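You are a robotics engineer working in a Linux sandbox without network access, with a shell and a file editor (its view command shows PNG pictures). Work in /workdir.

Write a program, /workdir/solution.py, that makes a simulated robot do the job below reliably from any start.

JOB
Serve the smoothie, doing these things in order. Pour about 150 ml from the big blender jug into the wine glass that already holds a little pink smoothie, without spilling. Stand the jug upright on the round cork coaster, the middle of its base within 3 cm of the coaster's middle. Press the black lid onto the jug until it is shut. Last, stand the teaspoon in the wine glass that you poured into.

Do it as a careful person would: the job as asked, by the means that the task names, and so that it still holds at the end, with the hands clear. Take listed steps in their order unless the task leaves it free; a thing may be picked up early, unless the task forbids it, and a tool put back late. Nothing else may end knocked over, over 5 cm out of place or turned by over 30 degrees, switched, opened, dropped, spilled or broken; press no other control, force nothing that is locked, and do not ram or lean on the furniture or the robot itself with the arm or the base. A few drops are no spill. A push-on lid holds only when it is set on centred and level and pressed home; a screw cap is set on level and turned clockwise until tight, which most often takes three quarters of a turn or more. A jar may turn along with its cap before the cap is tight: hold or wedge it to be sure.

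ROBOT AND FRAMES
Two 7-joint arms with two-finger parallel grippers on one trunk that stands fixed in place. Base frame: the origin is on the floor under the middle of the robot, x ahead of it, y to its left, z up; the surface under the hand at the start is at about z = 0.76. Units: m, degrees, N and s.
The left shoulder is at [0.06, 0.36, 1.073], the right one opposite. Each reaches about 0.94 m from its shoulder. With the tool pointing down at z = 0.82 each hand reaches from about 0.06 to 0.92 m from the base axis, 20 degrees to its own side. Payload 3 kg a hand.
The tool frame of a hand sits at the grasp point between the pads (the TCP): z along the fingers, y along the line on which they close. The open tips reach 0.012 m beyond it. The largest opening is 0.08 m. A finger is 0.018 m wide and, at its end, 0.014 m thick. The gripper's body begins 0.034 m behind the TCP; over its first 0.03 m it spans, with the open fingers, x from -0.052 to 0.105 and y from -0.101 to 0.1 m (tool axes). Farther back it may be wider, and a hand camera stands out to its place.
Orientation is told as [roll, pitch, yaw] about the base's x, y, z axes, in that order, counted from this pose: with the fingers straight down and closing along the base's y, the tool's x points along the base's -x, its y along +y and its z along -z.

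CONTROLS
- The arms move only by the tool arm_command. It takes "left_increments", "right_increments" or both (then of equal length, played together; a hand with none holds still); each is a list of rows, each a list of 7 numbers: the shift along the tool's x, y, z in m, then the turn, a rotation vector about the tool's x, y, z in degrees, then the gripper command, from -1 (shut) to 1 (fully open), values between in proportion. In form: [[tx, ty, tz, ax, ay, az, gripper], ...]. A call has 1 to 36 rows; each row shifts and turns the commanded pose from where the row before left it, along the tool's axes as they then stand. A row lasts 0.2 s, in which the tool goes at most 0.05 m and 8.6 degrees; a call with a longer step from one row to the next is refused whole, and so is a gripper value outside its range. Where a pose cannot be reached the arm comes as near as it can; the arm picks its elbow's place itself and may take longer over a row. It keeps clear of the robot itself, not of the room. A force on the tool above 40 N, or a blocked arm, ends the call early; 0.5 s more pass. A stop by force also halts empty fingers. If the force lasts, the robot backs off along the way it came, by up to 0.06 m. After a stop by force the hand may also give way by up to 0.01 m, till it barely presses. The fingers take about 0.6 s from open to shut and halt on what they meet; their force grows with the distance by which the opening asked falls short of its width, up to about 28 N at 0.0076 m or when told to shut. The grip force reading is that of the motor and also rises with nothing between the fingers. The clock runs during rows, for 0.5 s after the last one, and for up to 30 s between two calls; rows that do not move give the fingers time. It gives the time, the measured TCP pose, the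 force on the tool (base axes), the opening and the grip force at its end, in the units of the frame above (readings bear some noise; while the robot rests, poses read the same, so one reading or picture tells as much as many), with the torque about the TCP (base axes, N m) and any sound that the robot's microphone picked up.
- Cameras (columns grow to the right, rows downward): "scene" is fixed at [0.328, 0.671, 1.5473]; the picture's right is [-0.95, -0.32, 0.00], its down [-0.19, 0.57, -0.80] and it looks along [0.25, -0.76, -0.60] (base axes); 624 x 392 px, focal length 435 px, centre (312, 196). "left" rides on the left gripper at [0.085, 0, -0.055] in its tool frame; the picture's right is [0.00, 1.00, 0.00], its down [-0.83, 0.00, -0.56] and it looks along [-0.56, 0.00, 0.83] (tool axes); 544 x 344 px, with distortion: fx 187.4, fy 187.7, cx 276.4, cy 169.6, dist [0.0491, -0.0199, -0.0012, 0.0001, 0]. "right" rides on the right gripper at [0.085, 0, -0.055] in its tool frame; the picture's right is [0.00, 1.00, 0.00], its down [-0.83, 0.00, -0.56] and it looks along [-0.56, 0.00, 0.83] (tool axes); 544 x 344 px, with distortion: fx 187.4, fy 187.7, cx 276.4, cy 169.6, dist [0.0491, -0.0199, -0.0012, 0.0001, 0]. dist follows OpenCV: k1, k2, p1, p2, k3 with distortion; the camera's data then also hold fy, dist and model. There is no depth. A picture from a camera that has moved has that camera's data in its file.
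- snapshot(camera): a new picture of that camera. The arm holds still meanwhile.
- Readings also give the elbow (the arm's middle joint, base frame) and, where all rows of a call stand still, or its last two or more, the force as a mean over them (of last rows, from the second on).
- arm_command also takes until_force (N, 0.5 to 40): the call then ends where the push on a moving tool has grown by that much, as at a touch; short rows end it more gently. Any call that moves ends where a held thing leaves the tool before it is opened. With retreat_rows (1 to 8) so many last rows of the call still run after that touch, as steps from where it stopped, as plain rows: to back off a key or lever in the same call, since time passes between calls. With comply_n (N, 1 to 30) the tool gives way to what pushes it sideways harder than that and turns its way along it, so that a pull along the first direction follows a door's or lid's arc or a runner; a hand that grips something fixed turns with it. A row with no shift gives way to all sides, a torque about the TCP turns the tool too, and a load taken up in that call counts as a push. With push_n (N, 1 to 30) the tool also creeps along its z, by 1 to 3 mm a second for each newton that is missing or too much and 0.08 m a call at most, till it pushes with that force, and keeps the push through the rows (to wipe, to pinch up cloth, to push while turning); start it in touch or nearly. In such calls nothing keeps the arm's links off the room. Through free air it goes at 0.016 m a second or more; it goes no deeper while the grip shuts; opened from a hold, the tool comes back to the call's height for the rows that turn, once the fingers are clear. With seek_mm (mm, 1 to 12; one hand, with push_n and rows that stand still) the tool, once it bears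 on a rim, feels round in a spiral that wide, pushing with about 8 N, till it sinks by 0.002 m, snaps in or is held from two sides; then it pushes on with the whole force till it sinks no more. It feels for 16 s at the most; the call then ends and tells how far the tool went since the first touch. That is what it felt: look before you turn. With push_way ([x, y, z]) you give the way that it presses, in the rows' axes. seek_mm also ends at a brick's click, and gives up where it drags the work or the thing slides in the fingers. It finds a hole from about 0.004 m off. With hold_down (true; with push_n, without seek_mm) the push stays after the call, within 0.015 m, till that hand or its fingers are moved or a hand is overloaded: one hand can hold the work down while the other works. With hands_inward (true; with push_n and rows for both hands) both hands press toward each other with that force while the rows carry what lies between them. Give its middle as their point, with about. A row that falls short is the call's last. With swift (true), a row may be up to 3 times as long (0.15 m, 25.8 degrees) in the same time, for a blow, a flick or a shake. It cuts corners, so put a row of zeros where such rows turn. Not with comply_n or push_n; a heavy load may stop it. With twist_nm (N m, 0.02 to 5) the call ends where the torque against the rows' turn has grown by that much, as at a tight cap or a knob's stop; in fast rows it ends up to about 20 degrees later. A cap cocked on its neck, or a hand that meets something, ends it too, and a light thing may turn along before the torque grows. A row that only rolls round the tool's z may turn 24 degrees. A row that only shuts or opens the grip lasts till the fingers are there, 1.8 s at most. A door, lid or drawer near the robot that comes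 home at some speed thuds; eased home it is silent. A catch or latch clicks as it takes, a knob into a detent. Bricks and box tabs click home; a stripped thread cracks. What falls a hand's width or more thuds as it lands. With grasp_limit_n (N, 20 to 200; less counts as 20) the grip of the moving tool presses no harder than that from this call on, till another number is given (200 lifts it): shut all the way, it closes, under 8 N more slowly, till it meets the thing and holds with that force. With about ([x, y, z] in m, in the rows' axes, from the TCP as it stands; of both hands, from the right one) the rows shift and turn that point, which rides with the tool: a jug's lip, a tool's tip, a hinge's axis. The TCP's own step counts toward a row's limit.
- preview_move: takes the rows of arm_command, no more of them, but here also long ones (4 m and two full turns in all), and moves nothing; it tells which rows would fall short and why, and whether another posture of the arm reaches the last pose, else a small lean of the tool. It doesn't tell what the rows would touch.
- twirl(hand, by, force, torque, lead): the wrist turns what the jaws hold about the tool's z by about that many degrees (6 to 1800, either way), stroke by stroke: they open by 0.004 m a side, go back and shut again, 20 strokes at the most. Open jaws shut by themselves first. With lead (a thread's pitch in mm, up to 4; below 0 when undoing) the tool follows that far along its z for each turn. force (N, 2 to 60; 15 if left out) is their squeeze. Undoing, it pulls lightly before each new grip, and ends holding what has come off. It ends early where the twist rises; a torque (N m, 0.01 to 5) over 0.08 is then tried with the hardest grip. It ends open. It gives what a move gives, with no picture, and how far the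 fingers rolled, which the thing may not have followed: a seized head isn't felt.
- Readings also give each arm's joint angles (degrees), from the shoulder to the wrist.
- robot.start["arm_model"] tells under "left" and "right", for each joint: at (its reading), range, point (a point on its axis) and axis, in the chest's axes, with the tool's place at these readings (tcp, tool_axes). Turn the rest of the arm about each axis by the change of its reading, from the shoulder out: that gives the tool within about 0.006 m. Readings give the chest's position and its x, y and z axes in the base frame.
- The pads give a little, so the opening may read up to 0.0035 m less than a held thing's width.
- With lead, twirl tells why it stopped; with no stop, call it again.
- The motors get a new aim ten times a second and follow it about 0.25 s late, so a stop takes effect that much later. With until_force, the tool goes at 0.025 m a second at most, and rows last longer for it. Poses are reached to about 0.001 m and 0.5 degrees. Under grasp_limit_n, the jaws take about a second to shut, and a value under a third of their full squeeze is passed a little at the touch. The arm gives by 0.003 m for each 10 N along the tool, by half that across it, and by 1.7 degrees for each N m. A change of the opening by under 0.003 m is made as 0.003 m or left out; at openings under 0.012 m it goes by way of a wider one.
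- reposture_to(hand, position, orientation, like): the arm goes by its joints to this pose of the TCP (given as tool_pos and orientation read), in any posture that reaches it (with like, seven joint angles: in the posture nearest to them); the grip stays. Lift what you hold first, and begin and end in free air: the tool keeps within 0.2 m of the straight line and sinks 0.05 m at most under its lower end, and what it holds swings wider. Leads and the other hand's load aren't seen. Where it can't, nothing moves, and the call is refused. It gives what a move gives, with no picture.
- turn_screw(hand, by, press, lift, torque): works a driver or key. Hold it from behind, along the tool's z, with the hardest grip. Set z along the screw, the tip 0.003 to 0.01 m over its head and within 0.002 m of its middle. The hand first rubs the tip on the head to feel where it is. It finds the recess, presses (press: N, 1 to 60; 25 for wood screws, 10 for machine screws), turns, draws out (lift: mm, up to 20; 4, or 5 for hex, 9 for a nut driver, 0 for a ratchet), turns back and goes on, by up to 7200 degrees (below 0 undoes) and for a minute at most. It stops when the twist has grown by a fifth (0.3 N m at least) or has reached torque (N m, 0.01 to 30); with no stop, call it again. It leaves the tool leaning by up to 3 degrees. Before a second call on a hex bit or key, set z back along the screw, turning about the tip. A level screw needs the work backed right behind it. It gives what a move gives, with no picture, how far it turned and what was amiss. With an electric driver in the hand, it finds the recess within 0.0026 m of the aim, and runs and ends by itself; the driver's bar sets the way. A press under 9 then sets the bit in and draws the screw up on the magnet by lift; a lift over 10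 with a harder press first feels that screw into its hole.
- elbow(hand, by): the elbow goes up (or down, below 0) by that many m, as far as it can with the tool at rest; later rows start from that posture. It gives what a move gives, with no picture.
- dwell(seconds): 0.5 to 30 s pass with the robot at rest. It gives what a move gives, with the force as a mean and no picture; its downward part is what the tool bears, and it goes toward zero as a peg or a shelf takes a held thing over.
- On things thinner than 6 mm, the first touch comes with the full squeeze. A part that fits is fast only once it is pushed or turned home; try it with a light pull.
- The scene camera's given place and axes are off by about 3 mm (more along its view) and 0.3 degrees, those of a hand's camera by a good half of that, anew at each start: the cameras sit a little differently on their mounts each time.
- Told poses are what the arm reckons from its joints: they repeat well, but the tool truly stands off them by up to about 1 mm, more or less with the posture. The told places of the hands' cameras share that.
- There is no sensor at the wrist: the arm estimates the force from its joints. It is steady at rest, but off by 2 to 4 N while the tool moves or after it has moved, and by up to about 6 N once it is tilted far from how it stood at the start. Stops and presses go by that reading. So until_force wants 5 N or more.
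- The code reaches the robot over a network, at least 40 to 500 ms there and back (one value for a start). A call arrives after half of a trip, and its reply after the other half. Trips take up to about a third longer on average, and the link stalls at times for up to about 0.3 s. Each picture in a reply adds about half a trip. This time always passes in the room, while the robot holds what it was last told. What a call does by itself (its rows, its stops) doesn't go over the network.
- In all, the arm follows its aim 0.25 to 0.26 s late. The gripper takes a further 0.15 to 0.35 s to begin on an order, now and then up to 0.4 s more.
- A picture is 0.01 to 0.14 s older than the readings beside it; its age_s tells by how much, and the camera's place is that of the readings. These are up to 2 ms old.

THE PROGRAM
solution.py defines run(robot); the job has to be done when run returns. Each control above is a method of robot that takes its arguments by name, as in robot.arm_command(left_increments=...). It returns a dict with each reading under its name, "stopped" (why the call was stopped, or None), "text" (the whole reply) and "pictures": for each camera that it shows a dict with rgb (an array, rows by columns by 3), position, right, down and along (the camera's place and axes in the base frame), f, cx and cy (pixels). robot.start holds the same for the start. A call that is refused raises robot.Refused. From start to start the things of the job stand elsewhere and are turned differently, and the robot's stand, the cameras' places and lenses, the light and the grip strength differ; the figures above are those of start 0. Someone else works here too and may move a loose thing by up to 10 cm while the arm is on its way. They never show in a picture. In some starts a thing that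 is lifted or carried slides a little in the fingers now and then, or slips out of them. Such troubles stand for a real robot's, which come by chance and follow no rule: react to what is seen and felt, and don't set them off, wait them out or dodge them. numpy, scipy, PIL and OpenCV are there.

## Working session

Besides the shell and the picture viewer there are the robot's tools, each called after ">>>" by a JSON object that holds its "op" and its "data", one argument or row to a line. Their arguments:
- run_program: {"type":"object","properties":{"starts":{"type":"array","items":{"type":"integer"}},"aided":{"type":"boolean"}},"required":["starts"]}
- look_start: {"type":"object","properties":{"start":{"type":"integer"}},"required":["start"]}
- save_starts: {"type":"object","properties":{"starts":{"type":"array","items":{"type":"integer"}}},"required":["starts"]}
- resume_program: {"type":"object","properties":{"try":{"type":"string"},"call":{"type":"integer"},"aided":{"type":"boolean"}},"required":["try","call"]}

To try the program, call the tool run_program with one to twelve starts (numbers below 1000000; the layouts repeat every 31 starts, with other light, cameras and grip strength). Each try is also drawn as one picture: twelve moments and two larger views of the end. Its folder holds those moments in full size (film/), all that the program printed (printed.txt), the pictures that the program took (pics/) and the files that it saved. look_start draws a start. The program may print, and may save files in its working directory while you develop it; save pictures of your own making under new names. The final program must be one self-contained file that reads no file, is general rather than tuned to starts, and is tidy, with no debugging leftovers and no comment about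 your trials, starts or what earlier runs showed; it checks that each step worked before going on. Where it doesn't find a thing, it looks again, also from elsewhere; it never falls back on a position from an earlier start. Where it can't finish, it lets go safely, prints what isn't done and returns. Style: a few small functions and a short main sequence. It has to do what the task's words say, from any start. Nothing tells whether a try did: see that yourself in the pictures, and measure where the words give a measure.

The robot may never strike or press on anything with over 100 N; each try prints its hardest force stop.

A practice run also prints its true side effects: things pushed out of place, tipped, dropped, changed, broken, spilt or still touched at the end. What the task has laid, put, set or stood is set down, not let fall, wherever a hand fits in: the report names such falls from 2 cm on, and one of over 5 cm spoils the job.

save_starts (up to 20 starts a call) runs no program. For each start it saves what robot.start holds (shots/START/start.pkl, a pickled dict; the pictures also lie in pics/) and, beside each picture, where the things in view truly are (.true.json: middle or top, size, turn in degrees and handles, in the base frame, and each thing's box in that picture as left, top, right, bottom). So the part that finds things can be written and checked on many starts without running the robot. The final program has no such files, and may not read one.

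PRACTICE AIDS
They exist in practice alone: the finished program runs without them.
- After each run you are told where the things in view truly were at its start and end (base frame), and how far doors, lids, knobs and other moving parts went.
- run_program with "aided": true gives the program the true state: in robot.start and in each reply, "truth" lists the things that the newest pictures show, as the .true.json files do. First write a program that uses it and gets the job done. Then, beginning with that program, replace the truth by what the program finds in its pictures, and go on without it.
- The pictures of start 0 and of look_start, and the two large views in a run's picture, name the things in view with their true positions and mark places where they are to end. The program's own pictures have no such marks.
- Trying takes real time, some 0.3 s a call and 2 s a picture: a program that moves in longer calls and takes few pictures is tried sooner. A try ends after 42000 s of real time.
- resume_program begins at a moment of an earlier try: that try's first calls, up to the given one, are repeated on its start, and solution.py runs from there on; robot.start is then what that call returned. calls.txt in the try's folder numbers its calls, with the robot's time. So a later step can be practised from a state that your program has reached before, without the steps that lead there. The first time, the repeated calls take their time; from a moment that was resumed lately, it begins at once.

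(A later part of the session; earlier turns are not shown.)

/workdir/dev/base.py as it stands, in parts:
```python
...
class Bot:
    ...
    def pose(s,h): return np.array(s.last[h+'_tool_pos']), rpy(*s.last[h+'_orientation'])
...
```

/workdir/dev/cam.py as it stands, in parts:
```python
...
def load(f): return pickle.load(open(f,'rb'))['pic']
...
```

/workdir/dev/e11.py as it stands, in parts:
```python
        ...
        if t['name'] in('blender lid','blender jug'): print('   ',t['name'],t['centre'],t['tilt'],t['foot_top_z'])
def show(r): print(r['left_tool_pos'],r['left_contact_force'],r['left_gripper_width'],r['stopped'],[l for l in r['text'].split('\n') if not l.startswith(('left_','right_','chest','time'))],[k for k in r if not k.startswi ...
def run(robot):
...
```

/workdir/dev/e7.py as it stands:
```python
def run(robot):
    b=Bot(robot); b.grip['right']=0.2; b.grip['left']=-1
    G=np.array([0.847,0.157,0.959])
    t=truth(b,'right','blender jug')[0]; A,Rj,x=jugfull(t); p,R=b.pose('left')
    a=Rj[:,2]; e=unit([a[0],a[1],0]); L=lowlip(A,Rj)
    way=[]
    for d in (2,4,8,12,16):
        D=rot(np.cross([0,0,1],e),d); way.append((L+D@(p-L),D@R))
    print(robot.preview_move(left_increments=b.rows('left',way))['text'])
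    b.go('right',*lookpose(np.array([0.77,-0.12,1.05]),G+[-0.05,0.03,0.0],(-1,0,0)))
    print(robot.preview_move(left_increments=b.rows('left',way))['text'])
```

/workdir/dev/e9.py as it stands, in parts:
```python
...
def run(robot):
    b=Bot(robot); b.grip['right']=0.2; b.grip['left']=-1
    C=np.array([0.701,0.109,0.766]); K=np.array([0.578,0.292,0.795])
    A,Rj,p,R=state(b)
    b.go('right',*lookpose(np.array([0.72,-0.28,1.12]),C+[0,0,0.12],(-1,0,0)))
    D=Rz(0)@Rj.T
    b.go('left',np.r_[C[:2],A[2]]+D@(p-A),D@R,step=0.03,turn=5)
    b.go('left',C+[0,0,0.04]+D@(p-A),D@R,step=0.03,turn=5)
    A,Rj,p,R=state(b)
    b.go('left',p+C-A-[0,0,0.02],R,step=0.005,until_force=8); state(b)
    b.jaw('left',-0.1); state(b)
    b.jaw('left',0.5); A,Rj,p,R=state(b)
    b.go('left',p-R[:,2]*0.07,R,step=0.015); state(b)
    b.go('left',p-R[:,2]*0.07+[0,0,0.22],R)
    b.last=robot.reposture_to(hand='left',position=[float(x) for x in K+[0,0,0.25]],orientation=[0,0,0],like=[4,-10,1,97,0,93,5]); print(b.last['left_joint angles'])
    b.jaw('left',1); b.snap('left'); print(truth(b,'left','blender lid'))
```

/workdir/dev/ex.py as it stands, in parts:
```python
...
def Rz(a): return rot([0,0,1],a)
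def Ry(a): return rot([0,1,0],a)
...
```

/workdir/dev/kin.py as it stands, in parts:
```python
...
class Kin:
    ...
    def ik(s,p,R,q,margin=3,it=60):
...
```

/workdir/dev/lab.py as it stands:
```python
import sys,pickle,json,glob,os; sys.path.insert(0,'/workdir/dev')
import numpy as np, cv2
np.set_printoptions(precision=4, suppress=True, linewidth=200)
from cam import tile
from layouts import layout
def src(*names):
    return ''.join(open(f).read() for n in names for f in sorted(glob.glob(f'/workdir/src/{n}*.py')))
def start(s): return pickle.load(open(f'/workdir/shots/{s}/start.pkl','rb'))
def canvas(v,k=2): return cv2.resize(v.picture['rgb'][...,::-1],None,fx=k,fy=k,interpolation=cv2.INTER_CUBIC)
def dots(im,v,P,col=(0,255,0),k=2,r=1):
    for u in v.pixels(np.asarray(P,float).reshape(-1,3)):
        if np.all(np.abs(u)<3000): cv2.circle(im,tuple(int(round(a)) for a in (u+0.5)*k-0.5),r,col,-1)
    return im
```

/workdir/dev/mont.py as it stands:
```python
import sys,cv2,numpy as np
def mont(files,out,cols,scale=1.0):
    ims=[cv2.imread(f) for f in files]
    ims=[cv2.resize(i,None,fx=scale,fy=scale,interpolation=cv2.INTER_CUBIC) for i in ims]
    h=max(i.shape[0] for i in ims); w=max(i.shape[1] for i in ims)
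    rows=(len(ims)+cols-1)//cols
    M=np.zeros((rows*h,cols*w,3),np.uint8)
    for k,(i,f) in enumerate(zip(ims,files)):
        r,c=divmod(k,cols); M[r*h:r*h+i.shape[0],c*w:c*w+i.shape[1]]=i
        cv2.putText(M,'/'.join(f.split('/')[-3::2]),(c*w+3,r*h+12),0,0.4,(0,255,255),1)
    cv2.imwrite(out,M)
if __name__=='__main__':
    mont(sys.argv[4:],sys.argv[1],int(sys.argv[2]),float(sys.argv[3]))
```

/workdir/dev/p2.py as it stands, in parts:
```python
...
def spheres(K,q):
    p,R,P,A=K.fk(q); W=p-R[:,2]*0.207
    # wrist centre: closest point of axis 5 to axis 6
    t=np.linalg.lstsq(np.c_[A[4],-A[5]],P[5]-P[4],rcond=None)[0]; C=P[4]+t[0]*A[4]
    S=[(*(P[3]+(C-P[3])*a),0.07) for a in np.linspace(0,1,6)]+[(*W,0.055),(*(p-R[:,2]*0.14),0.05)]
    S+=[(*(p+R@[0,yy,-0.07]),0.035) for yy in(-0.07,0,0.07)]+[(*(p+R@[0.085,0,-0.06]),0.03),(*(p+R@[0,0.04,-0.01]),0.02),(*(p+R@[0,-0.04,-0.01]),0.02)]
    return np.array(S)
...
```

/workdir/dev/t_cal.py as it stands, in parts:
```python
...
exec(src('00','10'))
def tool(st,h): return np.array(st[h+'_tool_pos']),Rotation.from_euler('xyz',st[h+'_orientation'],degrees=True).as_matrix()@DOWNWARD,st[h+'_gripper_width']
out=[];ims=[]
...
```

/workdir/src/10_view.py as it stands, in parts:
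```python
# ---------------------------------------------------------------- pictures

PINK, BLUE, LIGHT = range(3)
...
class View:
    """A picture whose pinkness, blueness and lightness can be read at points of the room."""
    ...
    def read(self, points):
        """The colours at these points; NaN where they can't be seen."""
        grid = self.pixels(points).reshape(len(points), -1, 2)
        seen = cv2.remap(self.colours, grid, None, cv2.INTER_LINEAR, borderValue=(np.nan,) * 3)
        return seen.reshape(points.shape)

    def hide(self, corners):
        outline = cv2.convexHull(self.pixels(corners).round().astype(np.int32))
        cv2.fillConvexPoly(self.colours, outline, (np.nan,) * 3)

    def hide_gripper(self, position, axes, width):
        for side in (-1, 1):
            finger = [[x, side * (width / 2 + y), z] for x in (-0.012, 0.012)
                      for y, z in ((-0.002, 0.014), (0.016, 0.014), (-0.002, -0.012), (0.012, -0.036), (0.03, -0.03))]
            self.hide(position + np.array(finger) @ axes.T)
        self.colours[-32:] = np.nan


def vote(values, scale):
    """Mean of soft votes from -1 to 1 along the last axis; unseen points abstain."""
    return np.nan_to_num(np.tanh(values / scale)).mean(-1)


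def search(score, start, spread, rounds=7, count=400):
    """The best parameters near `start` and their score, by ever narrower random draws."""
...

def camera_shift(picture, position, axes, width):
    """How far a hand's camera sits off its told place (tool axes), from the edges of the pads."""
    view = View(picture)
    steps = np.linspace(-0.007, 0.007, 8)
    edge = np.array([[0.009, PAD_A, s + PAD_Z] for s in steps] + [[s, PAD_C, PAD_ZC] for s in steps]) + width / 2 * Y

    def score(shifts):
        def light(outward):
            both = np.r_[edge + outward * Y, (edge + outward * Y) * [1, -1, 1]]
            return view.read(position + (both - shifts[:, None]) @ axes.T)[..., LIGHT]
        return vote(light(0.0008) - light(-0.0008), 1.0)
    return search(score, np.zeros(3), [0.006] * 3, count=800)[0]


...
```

View /workdir/v/a.png

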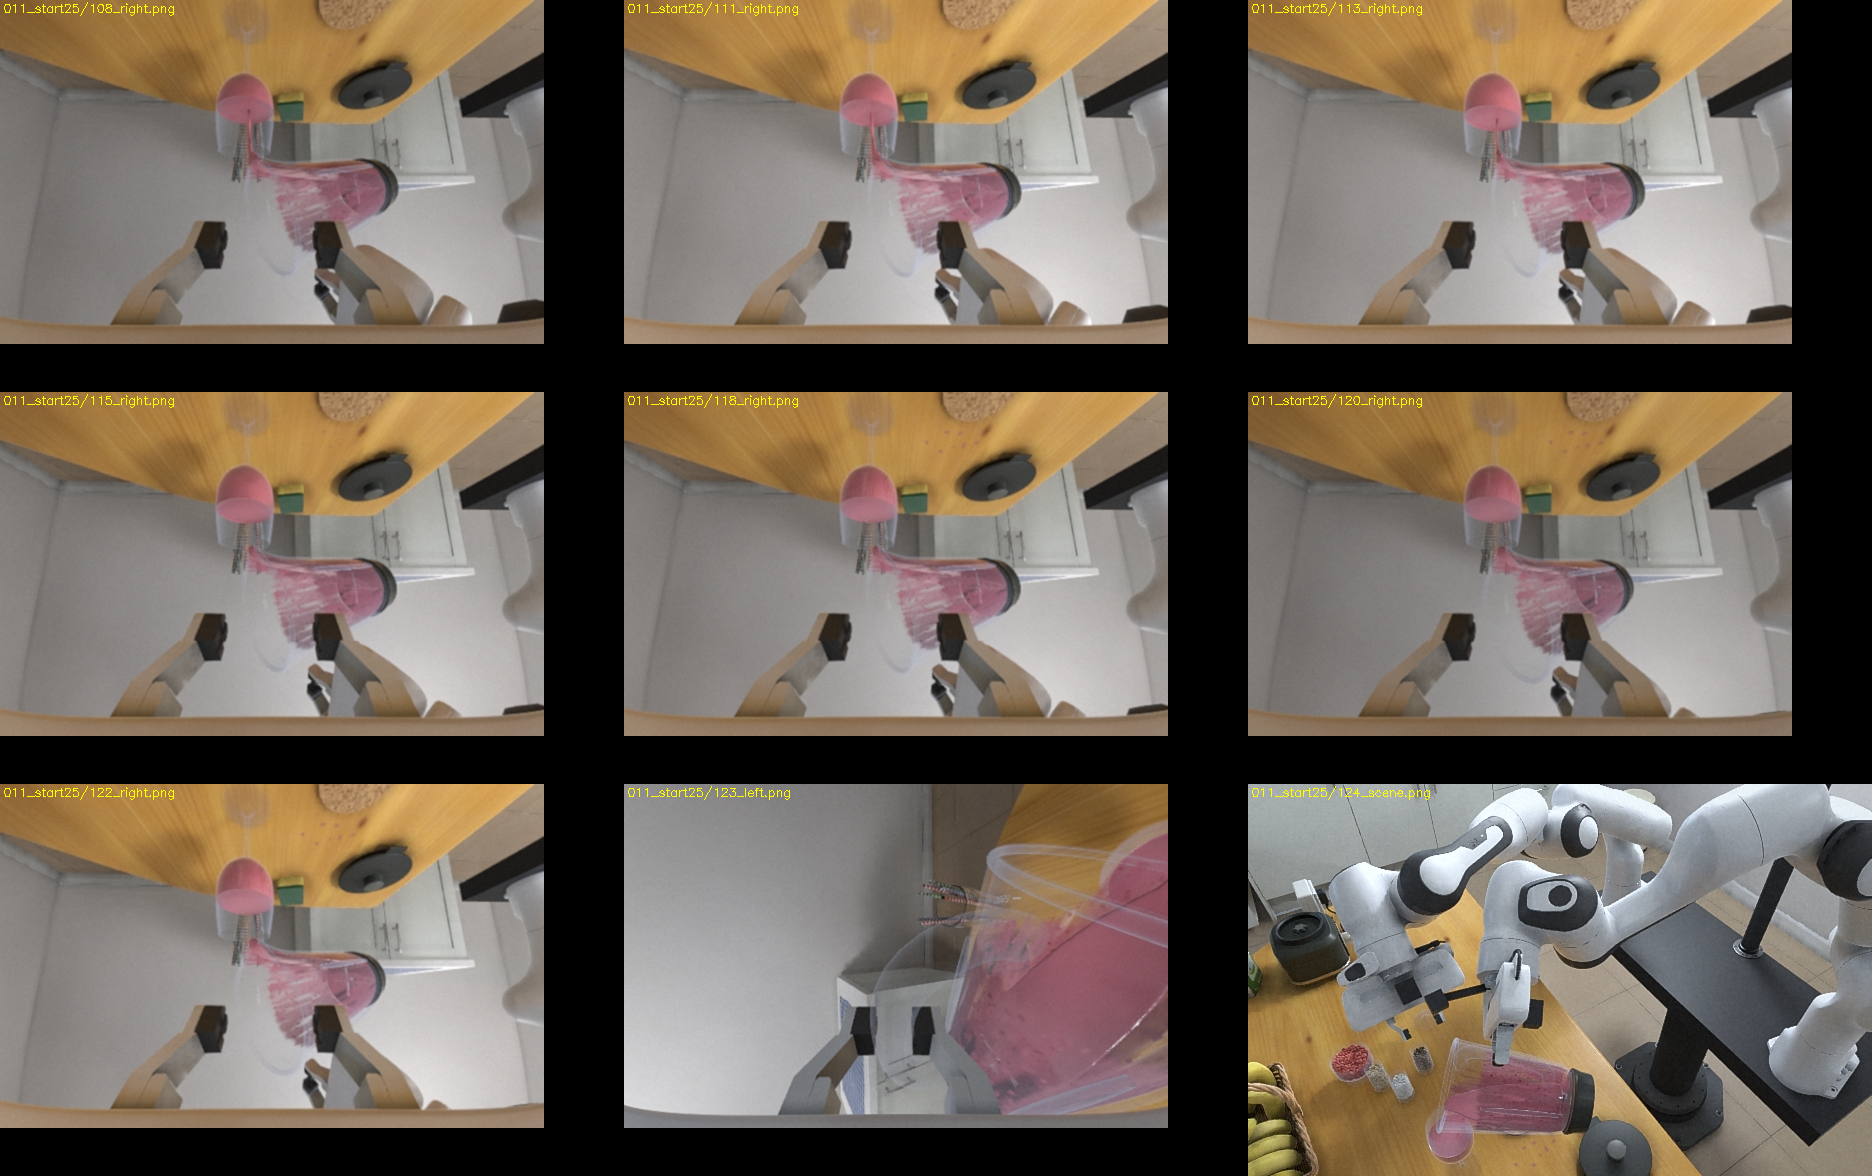

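```bash
cd /workdir; cat runs/012_start25/printed.txt | grep -v '^left err' | cut -c1-200; python3 dev/mont.py v/a.png 3 1 $(ls runs/012_start25/pics/*left.png | sed -n '1p;3p;5p;7p;11p') $(ls runs/007_start25/pics/*.png | tail -2) $(ls runs/012_start25/pics/*right.png | sed -n '5p;11p')
```

```text
jug [-58.9  76.7 -25.2] tilt 78 A [0.6395 0.2689 1.0073] | TCP in jug [-0.12    0.0019  0.1539] axes z,y in jug [ 0.35  0.94 -0.06] [ 0.94 -0.34  0.07]
jug [-49.1  69.6 -14.2] tilt 70 A [0.6444 0.299  0.9838] | TCP in jug [-0.12    0.0022  0.1542] axes z,y in jug [ 0.35  0.93 -0.07] [ 0.94 -0.35  0.07]
jug [-43.1  55.9  -7.3] tilt 56 A [0.6285 0.3138 0.9757] | TCP in jug [-0.1204  0.0019  0.1534] axes z,y in jug [ 0.35  0.93 -0.07] [ 0.93 -0.35  0.09]
jug [-41.9  44.6  -4.5] tilt 45 A [0.628  0.3153 0.9894] | TCP in jug [-0.1204  0.002   0.1541] axes z,y in jug [ 0.34  0.94 -0.08] [ 0.94 -0.34  0.1 ]
jug [-43.   35.7  -5.1] tilt 36 A [0.6258 0.3152 1.0209] | TCP in jug [-0.1195  0.0018  0.1539] axes z,y in jug [ 0.32  0.95 -0.06] [ 0.94 -0.31  0.11]
jug [-42.8  32.1  -6. ] tilt 33 A [0.6156 0.321  1.0078] | TCP in jug [-0.1206  0.0019  0.1543] axes z,y in jug [0.32 0.95 0.02] [ 0.92 -0.32  0.22]
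jug [-43.   23.3  -6. ] tilt 24 A [0.6155 0.3061 0.992 ] | TCP in jug [-0.1209  0.0012  0.1569] axes z,y in jug [0.3  0.95 0.11] [ 0.89 -0.32  0.34]
jug [-44.9   9.   -6.2] tilt 11 A [0.6317 0.2751 0.9867] | TCP in jug [-0.1203  0.0001  0.1572] axes z,y in jug [0.24 0.95 0.21] [ 0.88 -0.3   0.37]
jug [-48.    1.3  -2.7] tilt 3 A [0.6502 0.2694 0.9869] | TCP in jug [-0.1202 -0.0002  0.1566] axes z,y in jug [0.17 0.95 0.26] [ 0.89 -0.26  0.38]
jug [-48.9   0.3   0.1] tilt 0 A [0.6651 0.2792 0.9873] | TCP in jug [-0.1208 -0.0011  0.1584] axes z,y in jug [0.16 0.95 0.26] [ 0.89 -0.25  0.38]
jug [-47.9   0.    0. ] tilt 0 A [0.6688 0.2821 0.9895] | TCP in jug [-0.1202 -0.      0.1578] axes z,y in jug [0.17 0.95 0.26] [ 0.88 -0.26  0.39]
jug [-47.9   0.3   0. ] tilt 0 A [0.6665 0.2805 0.9883] | TCP in jug [-0.1207  0.0005  0.1573] axes z,y in jug [0.17 0.95 0.26] [ 0.88 -0.26  0.39]
```

View /workdir/v/a.png

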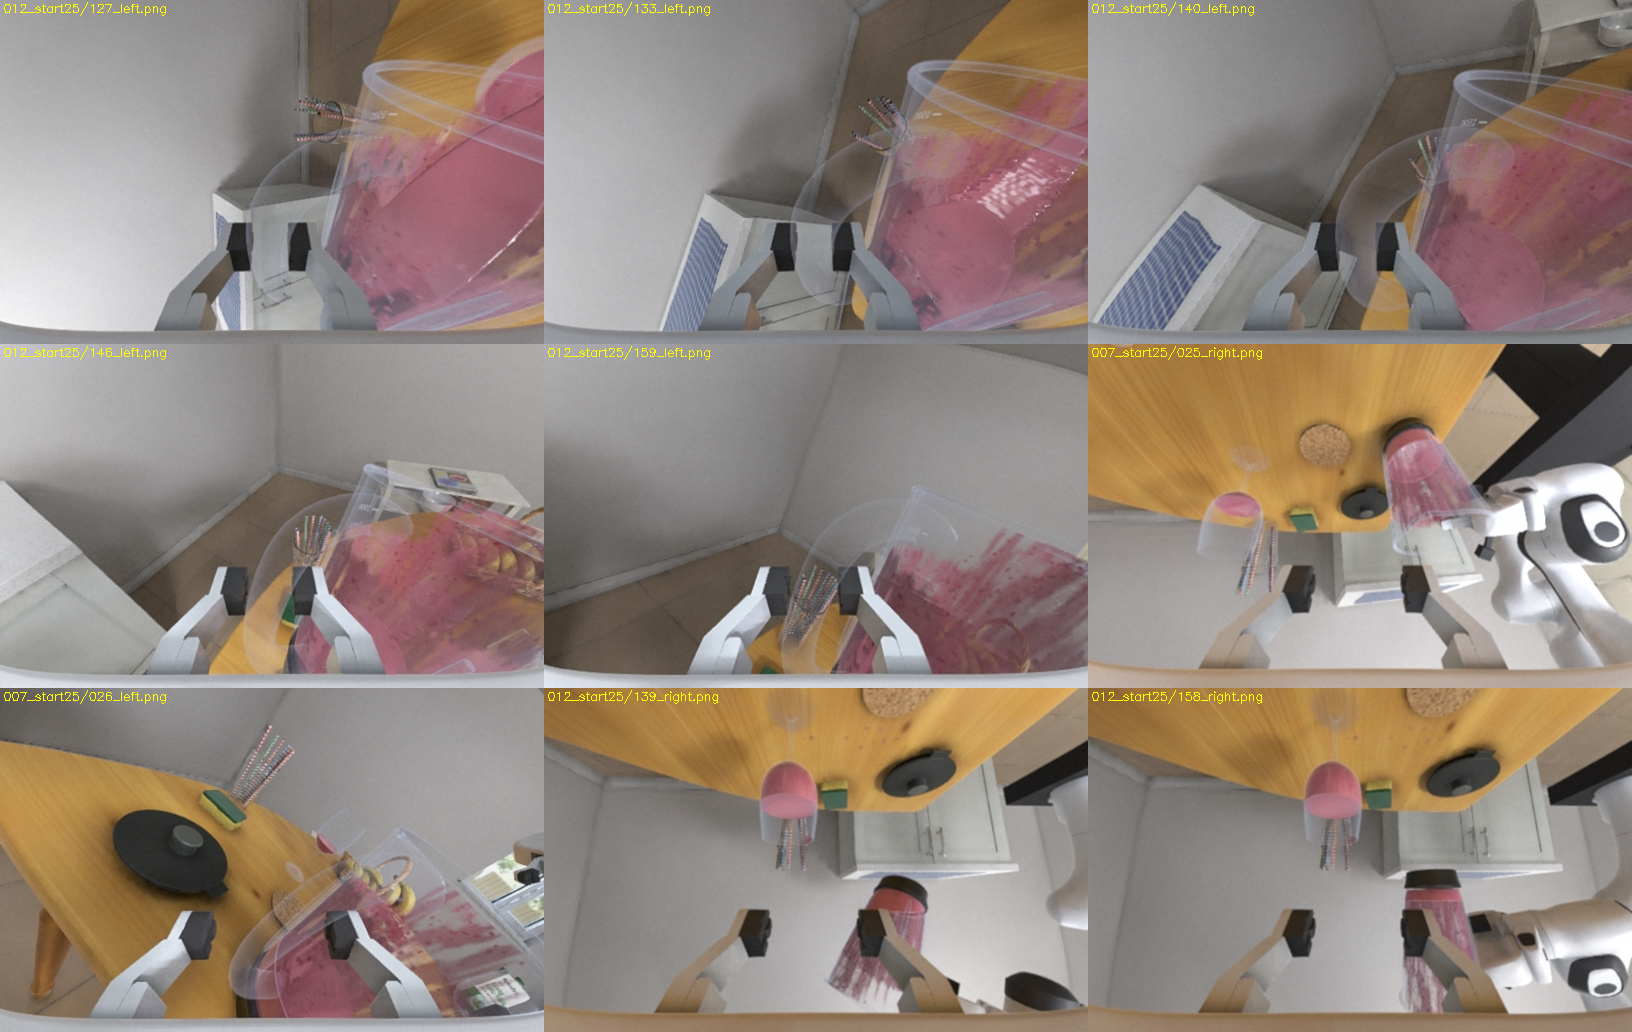

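```bash
cd /workdir; cat > src/00_head.py <<'E'
"""Serve the smoothie: pour 150 ml, stand the jug on the coaster, shut it, put the spoon in the glass.

The right hand turns the jug on the table, and then lends its camera while the left hand
pours. Things are found by laying outlines of their known shapes over the pictures.
"""
import cv2
import numpy as np
from scipy.spatial.transform import Rotation

TABLE = 0.76
X, Y, UP = np.eye(3)
SHOULDER = {"left": np.array([0.06, 0.36, 1.073]), "right": np.array([0.06, -0.36, 1.073])}


class Failed(Exception):
    """A step that could not be done."""


# ---------------------------------------------------------------- geometry

class Pose:
    """A place and three axes (as columns), or a stack of such."""

    def __init__(self, at, axes):
        self.at, self.axes = np.asarray(at, float), np.asarray(axes, float)

    def place(self, points):
        return self.at[..., None, :] + points @ self.axes.swapaxes(-1, -2)

    def __matmul__(self, other):
        return Pose(self.at + (self.axes @ other.at[..., None])[..., 0], self.axes @ other.axes)

    def __add__(self, shift):
        return Pose(self.at + shift, self.axes)

    def inverse(self):
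        return Pose(-self.at @ self.axes, self.axes.T)

    def backed(self, distance):
        return self + -distance * self.axes[:, 2]

    def gap(self, other):
        """Distance and angle to another pose."""
        turning = Rotation.from_matrix(self.axes.T @ other.axes)
        return np.linalg.norm(other.at - self.at), np.degrees(turning.magnitude())


def unit(v):
    return v / np.linalg.norm(v, axis=-1, keepdims=True)


def turn(degrees):
    """The rotation for a rotation vector."""
    return Rotation.from_rotvec(degrees, degrees=True).as_matrix()


def toward(degrees):
    """Level unit vectors with these headings."""
    a = np.radians(degrees)
    return np.stack([np.cos(a), np.sin(a), np.zeros_like(a)], -1)


def heading_of(v):
    return np.degrees(np.arctan2(v[1], v[0]))


def wrapped(degrees, around=0.0):
    return around + (degrees - around + 180) % 360 - 180


def at_height(point, z):
    return np.array([point[0], point[1], z])


def apart(a, b):
    """Distance between two places, seen from above."""
    return np.hypot(*(a - b)[:2])


def standing(at, heading, tilt=0.0):
    """The pose of a thing that points along `heading` and leans that way by `tilt`."""
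    return Pose(at, turn(heading * UP) @ turn(tilt * Y))


def down(at, heading=0.0, tip=0.0):
    """The tool's pose with the fingers down, tipped by `tip` toward `heading`, where its camera looks."""
    return Pose(at, turn(heading * UP) @ turn((180 - tip) * Y))


E
cat > src/20_arm.py <<'E'
# ---------------------------------------------------------------- arms

FINGERS_DOWN = [5, -10, 0, 100, 0, 90, 5]  # joint angles of the two postures that are used
FINGERS_LEVEL = [74, 20, -17, 120, -94, 76, 10]
CLEAR = 1.18  # a height of the tool from which all on the table is out of its way


class Arm:
    def __init__(self, robot, side):
        self.robot, self.side = robot, side
        self.opening = 0.08
        self.note(robot.start)
        self.shift = camera_shift(robot.start["pictures"][side], self.pose, self.width)

    def note(self, reply):
        turned = Rotation.from_euler("xyz", reply[self.side + "_orientation"], degrees=True)
        self.pose = Pose(reply[self.side + "_tool_pos"], turned.as_matrix() @ turn(180 * Y))
        self.width = reply[self.side + "_gripper_width"]
        self.force = np.array(reply[self.side + "_contact_force"])
        self.joints = reply[self.side + "_joint angles"]
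        return reply

    def command(self, rows, **options):
        grip = self.opening / 0.04 - 1
        rows = [[float(v) for v in (*row, grip)] for row in rows]
        for first in range(0, len(rows), 36):
            reply = self.note(self.robot.arm_command(**{self.side + "_increments": rows[first:first + 36]}, **options))
            if reply["stopped"]:
                break
        return reply

    def rows(self, way, pace):
        """Rows through these poses; at pace 1 a row covers up to 0.04 m and 8 degrees."""
        rows = []
        for here, there in zip([self.pose] + way, way):
            distance, angle = here.gap(there)
            count = int(max(distance / 0.04, angle / 8) / pace) + 1
            turning = Rotation.from_matrix(here.axes.T @ there.axes).as_rotvec(degrees=True) / count
            rows += [[*(there.at - here.at) @ here.axes @ turn(k * turning) / count, *turning] for k in range(count)]
        return rows

    def go(self, *way, pace=1.0):
        """Move through these poses, and make sure that the last one is reached."""
        reply = self.command(self.rows(list(way), pace))
        for _ in range(2):
            distance, angle = self.pose.gap(way[-1])
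            if reply["stopped"] or (distance < 0.002 and angle < 1):
                break
            reply = self.command(self.rows([way[-1]], pace))
        distance, angle = self.pose.gap(way[-1])
        if reply["stopped"] or distance > 0.015 or angle > 5:
            raise Failed(f"the {self.side} hand did not get where it should ({reply['stopped'] or 'out of reach'})")

    def feel(self, goal, force):
        """Move gently toward a pose; tells whether a touch ended the move."""
        return bool(self.command(self.rows([goal], 0.125), until_force=force)["stopped"])

    def rise(self, z=CLEAR):
        if self.pose.at[2] < z - 0.01:
            self.go(Pose(at_height(self.pose.at, z), self.pose.axes))

    def swing(self, goal, posture):
        """Go up, and then by the joints to a pose high over the table."""
        self.rise()
        angles = Rotation.from_matrix(goal.axes @ turn(180 * Y)).as_euler("xyz", degrees=True)
        self.note(self.robot.reposture_to(hand=self.side, position=goal.at.tolist(),
                                          orientation=angles.tolist(), like=posture))

    def park(self):
        self.swing(down(at_height(SHOULDER[self.side] + 0.36 * X, 1.22)), FINGERS_DOWN)

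    def jaws(self, opening):
        self.opening = opening
        self.command([np.zeros(6)])

    def look(self):
        picture = self.note(self.robot.snapshot(camera=self.side))["pictures"][self.side]
        view = View(picture, self.pose.axes @ self.shift)
        view.hide_gripper(self.pose, self.width)
        return view

    def bearing(self, place):
        return heading_of(place - SHOULDER[self.side])

    def reach(self, place):
        return apart(place, SHOULDER[self.side])

    def watching(self, place, bearing, distance, z, tip):
        """A pose for looking at a place from this bearing, drawn in to where the arm gets."""
        spot = place + distance * toward(bearing)
        spot -= max(0.0, self.reach(spot) - 0.76 - tip / 800) * toward(self.bearing(spot))
        return down(at_height(spot, z), heading_of(place - spot), tip)


E
cat > dev/p3.py <<'E'
from p2 import *
def down(at,h=0,tip=0): return np.array(at,float),Rz(h)@Ry(180-tip)
print('handover')
for H in ((0.5,-0.05,1.15),(0.52,0.0,1.12),(0.55,0,1.15)):
  for h in (50,70,90):
    for g in (45,60):
        p,R=down(H,h,g); r=KR.ik(p,R,[10,-10,10,110,20,50,0]); end=p+R@[-0.063,0,0.011]; out=[]
        for ex in (0,45):
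            RL=down(end,h,g-90-ex)[1]; q=KL.ik(end,RL,[0,0,10,90,10,90,80])
            out.append((None if q is None else (q.round(0),round(gap(spheres(KL,q),spheres(KR,r)),3))))
        print(H,h,g,r.round(0),out)
E
cd dev; python3 p3.py | sed 's/array//g; s/np.float64//g'
```

```text
handover
(0.5, -0.05, 1.15) 50 45 [ 31. -19.   7. 143.  42.  16. -49.] [(([ 8., 12., 18., 92., 40., 89., 71.]), (0.036)), (([  3.,  22.,  17.,  96.,  74., 106.,  61.]), (0.035))]
(0.5, -0.05, 1.15) 50 60 [  79.  -21.  -33.  137.   98.   -4. -109.] [(([11., 10., 21., 91., 26., 86., 78.]), (0.036)), (([  5.,  17.,  17.,  95.,  64., 100.,  65.]), (0.035))]
(0.5, -0.05, 1.15) 70 45 [ 30. -18.   1. 137.  53.  34. -76.] [(([  8.,  -1.,  18., 109.,  48.,  73.,  80.]), (0.036)), (([  4.,   6.,  13., 117.,  87.,  91.,  57.]), (0.036))]
(0.5, -0.05, 1.15) 70 60 [  42.  -19.  -10.  140.   80.   31. -102.] [(([ 10.,  -0.,  20., 104.,  31.,  73.,  92.]), (0.036)), (([  6.,   2.,  15., 114.,  76.,  83.,  65.]), (0.035))]
(0.5, -0.05, 1.15) 90 45 [ 27. -13.  -2. 130.  52.  54. -93.] [(([ 10., -11.,  19., 123.,  54.,  56.,  92.]), (0.036)), (([ 10.,  -8.,  11., 133., 104.,  74.,  53.]), (0.036))]
(0.5, -0.05, 1.15) 90 60 [  32.  -13.   -9.  133.   70.   56. -108.] [(([ 10.,  -8.,  22., 115.,  33.,  60., 109.]), (0.036)), (([ 11., -11.,  14., 129.,  90.,  62.,  65.]), (0.035))]
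(0.52, 0.0, 1.12) 50 45 [ 32.  -9.   9. 137.  45.  10. -49.] [(([ 5., 13., 16., 95., 39., 90., 65.]), (0.036)), (([ -0.,  25.,  15.,  95.,  70., 110.,  58.]), (0.035))]
(0.52, 0.0, 1.12) 50 60 [  79.   -7.  -34.  127.  118.    2. -124.] [(([ 8.,  9., 18., 96., 26., 85., 72.]), (0.036)), (([  2.,  19.,  14.,  95.,  61., 104.,  60.]), (0.035))]
(0.52, 0.0, 1.12) 70 45 [ 31.  -8.   5. 131.  57.  29. -78.] [(([  5.,   0.,  15., 112.,  47.,  75.,  74.]), (0.036)), (([  1.,  10.,  11., 117.,  83.,  96.,  53.]), (0.035))]
(0.52, 0.0, 1.12) 70 60 [  41.   -8.   -5.  133.   89.   29. -108.] [(([  8.,  -1.,  18., 108.,  32.,  72.,  85.]), (0.036)), (([  3.,   4.,  12., 115.,  74.,  87.,  60.]), (0.036))]
(0.52, 0.0, 1.12) 90 45 [ 28.  -4.   2. 125.  55.  48. -94.] [(([  7., -11.,  15., 126.,  54.,  58.,  85.]), (0.036)), (([  6.,  -5.,   8., 134., 100.,  80.,  50.]), (0.036))]
(0.52, 0.0, 1.12) 90 60 [  32.   -4.   -4.  128.   75.   52. -111.] [(([  8.,  -9.,  18., 119.,  35.,  60., 101.]), (0.036)), (([  7.,  -9.,  11., 130.,  88.,  68.,  61.]), (0.036))]
(0.55, 0, 1.15) 50 45 [ 27.  -7.  11. 131.  39.  15. -46.] [(([ 5., 18., 15., 84., 37., 95., 69.]), (0.036)), (([ -1.,  29.,  16.,  86.,  71., 112.,  64.]), (0.035))]
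(0.55, 0, 1.15) 50 60 [  55.   -6.  -12.  126.   96.    6. -101.] [(([ 8., 14., 18., 84., 25., 90., 74.]), (0.036)), (([  1.,  24.,  15.,  85.,  61., 106.,  66.]), (0.035))]
(0.55, 0, 1.15) 70 45 [ 27.  -6.   6. 125.  52.  33. -74.] [(([  4.,   5.,  15., 103.,  45.,  78.,  77.]), (0.036)), (([ -1.,  12.,  12., 110.,  83.,  96.,  58.]), (0.036))]
(0.55, 0, 1.15) 70 60 [  36.   -6.   -2.  127.   82.   31. -101.] [(([ 7.,  4., 17., 99., 30., 77., 87.]), (0.036)), (([  1.,   8.,  13., 107.,  72.,  88.,  65.]), (0.035))]
(0.55, 0, 1.15) 90 45 [ 25.  -2.   3. 117.  52.  53. -91.] [(([  6.,  -7.,  15., 118.,  51.,  61.,  88.]), (0.036)), (([  4.,  -2.,   9., 128.,  98.,  79.,  54.]), (0.036))]
(0.55, 0, 1.15) 90 60 [  28.   -2.   -3.  121.   72.   55. -107.] [(([  7.,  -5.,  18., 110.,  32.,  64., 104.]), (0.036)), (([  5.,  -6.,  12., 123.,  85.,  69.,  65.]), (0.035))]
```

```bash
cd /workdir; python3 - <<'E'
s=open('src/20_arm.py').read()
a=s.index('FINGERS_DOWN = '); b=s.index('CLEAR =')
s=s[:a]+s[b:]
a=s.index('    def swing('); b=s.index('    def jaws(')
s=s[:a]+'''    def come(self, goal, z=CLEAR):
        """Go to a pose: straight if it is near, else up, over by the joints, and down."""
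        distance, angle = self.pose.gap(goal)
        if distance > 0.06 or angle > 20:
            self.rise(z)
            over = at_height(goal.at, max(z, goal.at[2]))
            over -= max(0.0, self.reach(over) - 0.72) * toward(self.bearing(over))
            angles = Rotation.from_matrix(goal.axes @ turn(180 * Y)).as_euler("xyz", degrees=True)
            self.note(self.robot.reposture_to(hand=self.side, position=over.tolist(), orientation=angles.tolist(),
                                              like=self.posture(goal)))
        self.go(goal)

    def posture(self, goal):
        """Rough joint angles for a pose, with the elbow up and the wrist not flipped."""
        if goal.axes[2, 2] > -0.05 and goal.axes[2, 0] > 0:
            return [43 + self.sign * self.bearing(goal.at), 20, -17, 120, -90, 76, 10]
        roll = self.sign * (self.bearing(goal.at) - heading_of(goal.axes[:, 1]) + 90)
        return [self.sign * self.bearing(goal.at), 0, 0, 100, 0, 90, wrapped(roll, -45)]

    def can_head(self, heading, place):
        """The heading nearest to this one that the wrist can take over a place."""
        middle = self.bearing(place) + 45 * self.sign
        return np.clip(wrapped(heading, middle), middle - 155, middle + 155)

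    def park(self):
        self.come(down(at_height(SHOULDER[self.side] + 0.36 * X, 1.22)))

'''+s[b:]
s=s.replace('''        self.opening = 0.08
''','''        self.sign = 1 if side == "right" else -1  # the arms are mirror images
        self.opening = 0.08
''')
s=s.replace('''        self.joints = reply[self.side + "_joint angles"]
''','')
open('src/20_arm.py','w').write(s)
v=open('src/10_view.py').read()
v=v.replace("def hide_gripper(self, position, axes, width):","def hide_gripper(self, tool, width):").replace("self.hide(position + np.array(finger) @ axes.T)","self.hide(tool.place(np.array(finger)))")
a=v.index('def camera_shift')
v=v[:a]+'''def camera_shift(picture, tool, width):
    """How far a hand's camera sits off its told place (tool axes), from the edges of the pads."""
    view = View(picture)
    steps = np.linspace(-0.007, 0.007, 8)
    edge = np.array([[0.0083, 0.0095, s + 0.0027] for s in steps] + [[s - 0.0007, 0.008, -0.0063] for s in steps])

    def score(shifts):
        def light(outward):
            one = edge + (width / 2 + outward) * Y
            return view.read(tool.place(np.r_[one, one * [1, -1, 1]] - shifts[:, None]))[..., LIGHT]
        return vote(light(0.0008) - light(-0.0008), 1.0)
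    return search(score, np.zeros(3), [0.006] * 3, count=800)[0]


'''
open('src/10_view.py','w').write(v)
E
cat > src/40_steps.py <<'E'
# ---------------------------------------------------------------- looking around

LOOKOUTS = [(0.36, 0.2, 1.25), (0.3, 0.34, 1.2), (0.55, 0.1, 1.3), (0.6, 0.3, 1.2)]  # for the left hand


def locate(arm, finder, name):
    """Find a thing with this hand's camera: from where it is, else from other places."""
    thing = finder([arm.look()])
    for x, y, z in LOOKOUTS:
        if thing is None:
            arm.come(down([x, -arm.sign * y, z]))
            thing = finder([arm.look()])
    if thing is None:
        raise Failed(f"the {name} was not found")
    return thing


def close_in(arm, finder, name, hover, thing=None):
    """Go to hover(thing) and look again, till the thing is still where it was last seen."""
    thing = thing or locate(arm, finder, name)
    for _ in range(5):
        arm.come(hover(thing))
        before, thing = thing, locate(arm, finder, name)
        if apart(before.at, thing.at) < 0.015 and arm.pose.gap(hover(thing))[0] < 0.03:
            return thing
    raise Failed(f"the {name} was never seen twice in one place")


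# ---------------------------------------------------------------- the jug

TOP_GRIP = down([-0.100, 0, 0.200])  # the right hand on the handle, in the jug's frame
# The left hand comes from the side and is rolled, so that the handle jams between its fingers.
SIDE_GRIP = Pose([-0.119, 0, 0.145], turn(-16 * UP) @ turn(-40 * Y) @ np.c_[UP, X, Y])
LIP, FOOT = np.array([0.069, 0, 0.225]), np.array([0.055, 0, 0])
CARRY = 0.98  # height of the jug's foot on its way


def handy_heading(left, place):
    """Which way the spout has to point for the left hand to hold the jug at this place."""
    return left.bearing(place) + np.interp(left.reach(place), [0.4, 0.6, 0.8], [20, -15, -25])


def beside_jug(left, right, place):
    return right.watching(place, handy_heading(left, place) - 40, 0.2, 1.15, 10)


def turn_jug(left, right):
    """Turn the jug on the table, by the top of its handle, till the left hand can take it."""
    def hover(jug):
        grip = jug @ TOP_GRIP
        return down(grip.at + 0.1 * UP, right.can_head(jug.heading, grip.at))

    jug = None
    for _ in range(4):
        jug = close_in(right, find_jug, "jug", hover, jug)
        now = right.can_head(jug.heading, right.pose.at)
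        wanted = handy_heading(left, jug.at)
        wanted = right.can_head(wanted, (standing(jug.at, wanted) @ TOP_GRIP).at)
        if abs(now - wanted) < 8:
            return jug
        right.go(hover(jug))
        right.jaws(0.066)
        right.go(hover(jug) + -0.1 * UP, pace=0.5)
        right.jaws(0)
        if right.width > 0.012:
            right.go(*[standing(jug.at, h) @ TOP_GRIP for h in np.linspace(now, wanted, 36)])
            jug = standing(jug.at, wanted)
        right.jaws(0.066)
        right.go(right.pose + 0.1 * UP)
        right.jaws(0.08)
    raise Failed("the jug could not be turned")


def take_jug(left, right):
    for _ in range(4):
        left.park()
        jug = turn_jug(left, right)
        right.come(beside_jug(left, right, jug.at))
        left.jaws(0.06)
        left.come((jug @ SIDE_GRIP).backed(0.07))
        before, jug = jug, find_jug([right.look(), left.look()])
        if jug is None or apart(before.at, jug.at) > 0.02:
            continue
        left.go((jug @ SIDE_GRIP).backed(0.06))
        if not left.feel(jug @ SIDE_GRIP, 10):
            left.jaws(0)
            left.take(jug)
            left.go(left.pose + 0.03 * UP, pace=0.125)
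            if left.width > 0.015:
                return left.go(left.pose + (CARRY - TABLE - 0.03) * UP, pace=0.5)
        left.let_go(0.06)
        left.go(left.pose.backed(0.07), pace=0.4)
    raise Failed("the jug could not be taken")


def see_held_jug(left, right):
    """Measure how the jug now hangs in the left hand."""
    left.hold = follow_jug([right.look(), left.look()], left)
    return left.pose @ left.hold


def tipped(glass, heading, tilt):
    """The jug's pose at this tilt: lip over the glass when far tipped, else further back and high."""
    axes, early = standing(glass.at, heading, tilt).axes, max(0.0, 62 - tilt)
    lip = glass.at + 0.22 * UP - (0.012 + 0.002 * early) * toward(heading)
    lip += min(1.0, early / 12) * (axes @ (LIP - FOOT))[2] * UP
    return Pose(lip - axes @ LIP, axes)


def tip_to(left, right, glass, heading, tilt):
    """Tip the jug in steps, since it shifts in the fingers as its weight comes round."""
    for _ in range(16):
        now = see_held_jug(left, right).tilt
        if abs(now - tilt) < 3:
            return
        way = np.linspace(now, now + np.clip(tilt - now, -14, 14), 4)[1:]
        left.carry(*[tipped(glass, heading, t) for t in way], pace=0.4)
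    raise Failed("the jug did not follow the hand")


def pour(left, right, glass):
    heading = left.bearing(glass.at) + np.interp(left.reach(glass.at), [0.85, 0.95], [-20, -32])
    right.come(right.watching(glass.at, heading - 62, 0.16, 1.13, 50))
    left.carry(tipped(glass, heading, 0), pace=0.5)
    glass = find_glass([right.look()])
    tip_to(left, right, glass, heading, 58)
    pour_doses(left, right, glass, heading)
    tip_to(left, right, glass, heading, 0)


def stand_jug(left, right):
    coaster = close_in(right, find_coaster, "coaster", lambda c: beside_jug(left, right, c.at), left.coaster)
    heading = handy_heading(left, coaster.at)
    for height in (CARRY - TABLE, 0.1, 0.03, 0.02):
        left.carry(standing(coaster.at + height * UP, heading), pace=0.5)
        see_held_jug(left, right)
    left.carry(standing(coaster.at + 0.015 * UP, heading), pace=0.5)
    left.feel(left.pose + -0.04 * UP, 8)
    left.jaws(0.036)
    left.let_go(0.06)
    left.go(left.pose.backed(0.07), pace=0.4)
    left.park()
    jug = find_jug([right.look()])
    print("jug off coaster", jug.at - coaster.at)
    return jug


# ---------------------------------------------------------------- the lid

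KNOB = 0.035  # height of the grip on the knob over the lid's foot


def shut_jug(left, right):
    left.jaws(0.08)
    lid = close_in(left, find_lid, "lid", lambda lid: down(lid.at + 0.14 * UP))
    left.go(down(lid.at + 0.08 * UP), down(lid.at + KNOB * UP), pace=0.5)
    left.jaws(0)
    left.take(lid)
    left.rise(1.08)
    jug = find_jug([right.look()])
    left.go(down(jug.at + 0.32 * UP), down(jug.at + 0.27 * UP))
    jug = find_jug([right.look()])
    left.go(down(jug.at + 0.265 * UP))
    left.feel(down(jug.at + 0.23 * UP), 6)
    print("touch", left.pose.at - jug.at)
    for _ in range(3):
        reply = left.command([np.zeros(6)] * 10, push_n=30)
        print("pressed", left.pose.at - jug.at, left.force, reply.get("heard"))
        if reply.get("heard"):
            break
    left.feel(left.pose + 0.008 * UP, 30)
    print("eased", left.pose.at - jug.at, left.force)
    left.let_go(0.08)
    left.rise(1.1)
    left.look(), right.look()
    left.park()


# ---------------------------------------------------------------- the spoon

HANDOVER = down([0.52, 0, 1.15], 80, 50)
SPOON_END = np.array([-0.063, 0, 0.011])  # where the left hand takes over, in the right hand's frame
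SPOON_REACH = 0.128  # from there to the tip of the bowl


def stand_spoon(left, right, glass):
    def hover(spoon):
        return down(spoon.at + 0.1 * UP, right.can_head(spoon.heading, spoon.at))

    right.park()
    spoon = close_in(right, find_spoon, "spoon", hover)
    right.jaws(0.036)
    grip = Pose(spoon.at - 0.005 * spoon.axes[:, 0] + 0.0135 * UP, hover(spoon).axes)
    right.go(grip + 0.03 * UP, grip, pace=0.4)
    right.jaws(0)
    right.come(HANDOVER)
    right.look()
    lean = 10
    tip = np.interp(left.reach(glass.at), [0.8, 0.96], [10, 55])
    end = down(HANDOVER.place(SPOON_END[None])[0], 80, 50 - 90 - tip + lean)
    left.jaws(0.04)
    left.come(end.backed(0.06))
    left.look()
    left.go(end, pace=0.4)
    left.jaws(0)
    right.jaws(0.048)
    right.go(right.pose.backed(0.08))
    right.jaws(0.08)
    left.look(), right.look()
    heading = left.bearing(glass.at)
    left.go(left.pose + [0, 0.15, 0.06])
    right.come(right.watching(glass.at, -95, 0.18, 1.1, 40))
    right.look()
    along = down(glass.at, heading, lean).axes[:, 2]

    def dipped(height):
        return down(glass.at + height * UP - SPOON_REACH * along, heading + 180, -tip)
    left.come(dipped(0.3) + -0.03 * toward(heading), 1.25)
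    left.go(dipped(0.22), pace=0.5)
    left.look(), right.look()
    left.go(dipped(0.11), pace=0.3)
    left.feel(dipped(0.085), 5)
    print("spoon tip height", (left.pose.at + SPOON_REACH * along - glass.at))
    left.let_go(0.048)
    left.go(left.pose.backed(0.08), pace=0.5)
    left.look(), right.look()
    left.park()
    right.park()


def run(robot):
    left, right = Arm(robot, "left"), Arm(robot, "right")
    glass = locate(left, find_glass, "glass")
    left.coaster = locate(left, find_coaster, "coaster")
    take_jug(left, right)
    pour(left, right, glass)
    stand_jug(left, right)
    shut_jug(left, right)
    stand_spoon(left, right, glass)
E
python3 - <<'E'
s=open('/workdir/src/00_head.py').read()
s=s.replace('''    def place(self, points):''','''    @property
    def heading(self):
        return heading_of(self.axes[:, 1]) - 90

    @property
    def tilt(self):
        return np.degrees(np.arccos(min(1.0, self.axes[2, 2])))

    def place(self, points):''')
open('/workdir/src/00_head.py','w').write(s)
s=open('/workdir/src/20_arm.py').read()
s=s.replace('''    def look(self):''','''    def take(self, thing):
        """Note how a thing sits in the fingers, and where it came from."""
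        self.hold, self.source = self.pose.inverse() @ thing, thing

    def carry(self, *way, pace=1.0):
        """Move the held thing through these poses."""
        self.go(*[thing @ self.hold.inverse() for thing in way], pace=pace)

    def let_go(self, opening):
        self.jaws(opening)
        self.hold = None

    def look(self):''').replace('''        self.opening = 0.08
''','''        self.opening = 0.08
        self.hold = self.source = None
''').replace("self.bearing(goal.at) - heading_of(goal.axes[:, 1]) + 90","self.bearing(goal.at) - goal.heading")
open('/workdir/src/20_arm.py','w').write(s)
E
cat > dev/log.py <<'E'

# ---- practice only: logging
import pickle, sys, traceback
np.set_printoptions(precision=4, suppress=True, linewidth=200)
LOG=[]; ARMS={}; NCALL=[0]
def _stack(): return '>'.join(f.name for f in traceback.extract_stack() if f.name not in('<module>','_stack','call','look','run','_run','<lambda>','<listcomp>') and 'solution' in f.filename)
class Spy:
    def __init__(s,r): s.r=r; s.start=r.start; s.Refused=r.Refused; s.last=r.start
    def __getattr__(s,n):
        def call(**kw):
            NCALL[0]+=1
            try: r=getattr(s.r,n)(**kw)
            except s.r.Refused as e: print(NCALL[0],'REFUSED',n,e,kw if n!='arm_command' else ''); raise
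            s.last=r
            if n=='snapshot':
                p=r['pictures'][kw['camera']]; p['truth']=r.get('truth'); p['n']=NCALL[0]
                LOG.append(dict(n=NCALL[0],cam=kw['camera'],where=_stack(),r={k:v for k,v in r.items() if k not in('pictures','text')},pic={k:v for k,v in p.items() if k!='rgb'},shift=ARMS[kw['camera']].shift if kw['camera'] in ARMS else None,hold=None if 'left' not in ARMS or ARMS['left'].hold is None else (ARMS['left'].hold.at,ARMS['left'].hold.axes)))
            elif n!='preview_move':
                h=kw.get('hand') or ('right' if 'right_increments' in kw else 'left')
                print('  %3d %5.1f'%(NCALL[0],r['time']),_stack(),h[0],len(kw.get(h+'_increments',[])),'p',r[h+'_tool_pos'],'q',[round(x) for x in r[h+'_joint angles']],'F',r[h+'_contact_force'],'w',r[h+'_gripper_width'],r.get('stopped') and 'STOP '+r['stopped'][:70] or '',r.get('heard') and 'HEARD %s'%r['heard'] or '')
            return r
        return call
_init=Arm.__init__
def _i(s,robot,side): _init(s,robot,side); ARMS[side]=s; print('shift',side,s.shift)
Arm.__init__=_i
_run=run
def run(robot):
    try: _run(Spy(robot))
    except Exception as e: print('FAILED',repr(e)); traceback.print_exc(file=sys.stdout)
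    finally: pickle.dump(LOG,open('log.pkl','wb'))
E
cat > dev/aid.py <<'E'

# ---- practice only: truth in place of the finders
def _t(views,name,ok=lambda t:True):
    for v in views:
        for t in v.picture['truth'] or []:
            if t['name']==name and ok(t): return t
def jugfull(t):
    from scipy.optimize import least_squares
    c=np.array(t['centre']); d=np.array(t['handles'][0])-c
    M=lambda x: turn(x[0]*UP)@turn(x[1]*Y)@turn(x[2]*X)
    def res(x):
        R=M(x)
        return np.r_[(R@[-0.088,0,0.042]-d)/0.0005,((x[0]-t['yaw']+180)%360-180)/0.3*max(0.1,abs(np.cos(np.radians(x[1])))),(np.degrees(np.arccos(min(1,R[2,2])))-t['tilt'])/0.3,x[2]/20]
    R=M(least_squares(res,[t['yaw'],t['tilt']*0.9,0.5]).x)
    return Pose(c+R@[0.031,0,-0.1125],R)
def true_jug(views):
    t=_t(views,'blender jug')
    return t and standing(np.array(t['centre'])+0.031*toward(t['yaw'])-0.1125*UP,t['yaw'])
def true_hold(views,left):
    t=_t(views,'blender jug')
    if t is None: print('no jug truth'); return left.hold
    J=jugfull(t); h=left.pose.inverse()@J; g=h.inverse()
    print('     jug tilt %.1f heading %.1f'%(J.tilt,J.heading),'tcp',g.at,'z',g.axes[:,2].round(2),'y',g.axes[:,1].round(2),'w',left.width)
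    return h
def true_glass(views):
    t=_t(views,'wine glass',lambda t:not(t['yaw']==-90 and t['centre'][1]<-0.15))
    return t and standing(at_height(t['centre'],TABLE),0)
def true_coaster(views):
    t=_t(views,'coaster')
    return t and standing(at_height(t['centre'],TABLE+0.006),0)
def true_lid(views):
    t=_t(views,'blender lid')
    return t and standing(at_height(np.array(t['centre'])+LIDOFF*toward(t['yaw']),TABLE),0)
LIDOFF=0.008
def true_spoon(views):
    t=_t(views,'teaspoon')
    return t and standing(at_height(t['centre'],TABLE),t['yaw']+180)
E
cat > dev/aid_all.py <<'E'
find_jug,follow_jug,find_glass,find_coaster,find_lid,find_spoon=true_jug,true_hold,true_glass,true_coaster,true_lid,true_spoon
E
grep -h -A0 "blender lid" runs/01[34]*/printed.txt | head -3 | cut -c1-400; python3 - <<'E'
import json
for s in (14,):
  for c in('scene','left','right'):
    for t in json.load(open(f'/workdir/shots/{s}/pics/000_{c}.true.json'))['things']:
        if t['name']=='blender lid': print(t)
E
```

```text
[{'name': 'blender lid', 'centre': [0.578, 0.292, 0.782], 'size': [0.162, 0.147, 0.045], 'yaw': -90.0, 'tilt': 0, 'foot_top_z': [0.76, 0.805], 'handles': [[0.578, 0.3, 0.795]]}]
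--
    {'name': 'blender lid', 'centre': [0.579, 0.292, 1.052], 'yaw': -90.0, 'tilt': 1, 'foot_top_z': [1.028, 1.075], 'handles': [[0.579, 0.3, 1.064]]}
{'name': 'blender lid', 'centre': [0.528, 0.292, 0.782], 'size': [0.162, 0.147, 0.045], 'yaw': -90.0, 'tilt': 0, 'foot_top_z': [0.76, 0.805], 'handles': [[0.528, 0.3, 0.795]], 'box': [361, 318, 441, 392]}
{'name': 'blender lid', 'centre': [0.528, 0.292, 0.782], 'size': [0.162, 0.147, 0.045], 'yaw': -90.0, 'tilt': 0, 'foot_top_z': [0.76, 0.805], 'handles': [[0.528, 0.3, 0.795]], 'box': [263, 78, 327, 136]}
{'name': 'blender lid', 'centre': [0.528, 0.292, 0.782], 'size': [0.162, 0.147, 0.045], 'yaw': -90.0, 'tilt': 0, 'foot_top_z': [0.76, 0.805], 'handles': [[0.528, 0.3, 0.795]], 'box': [447, 64, 523, 127]}
```

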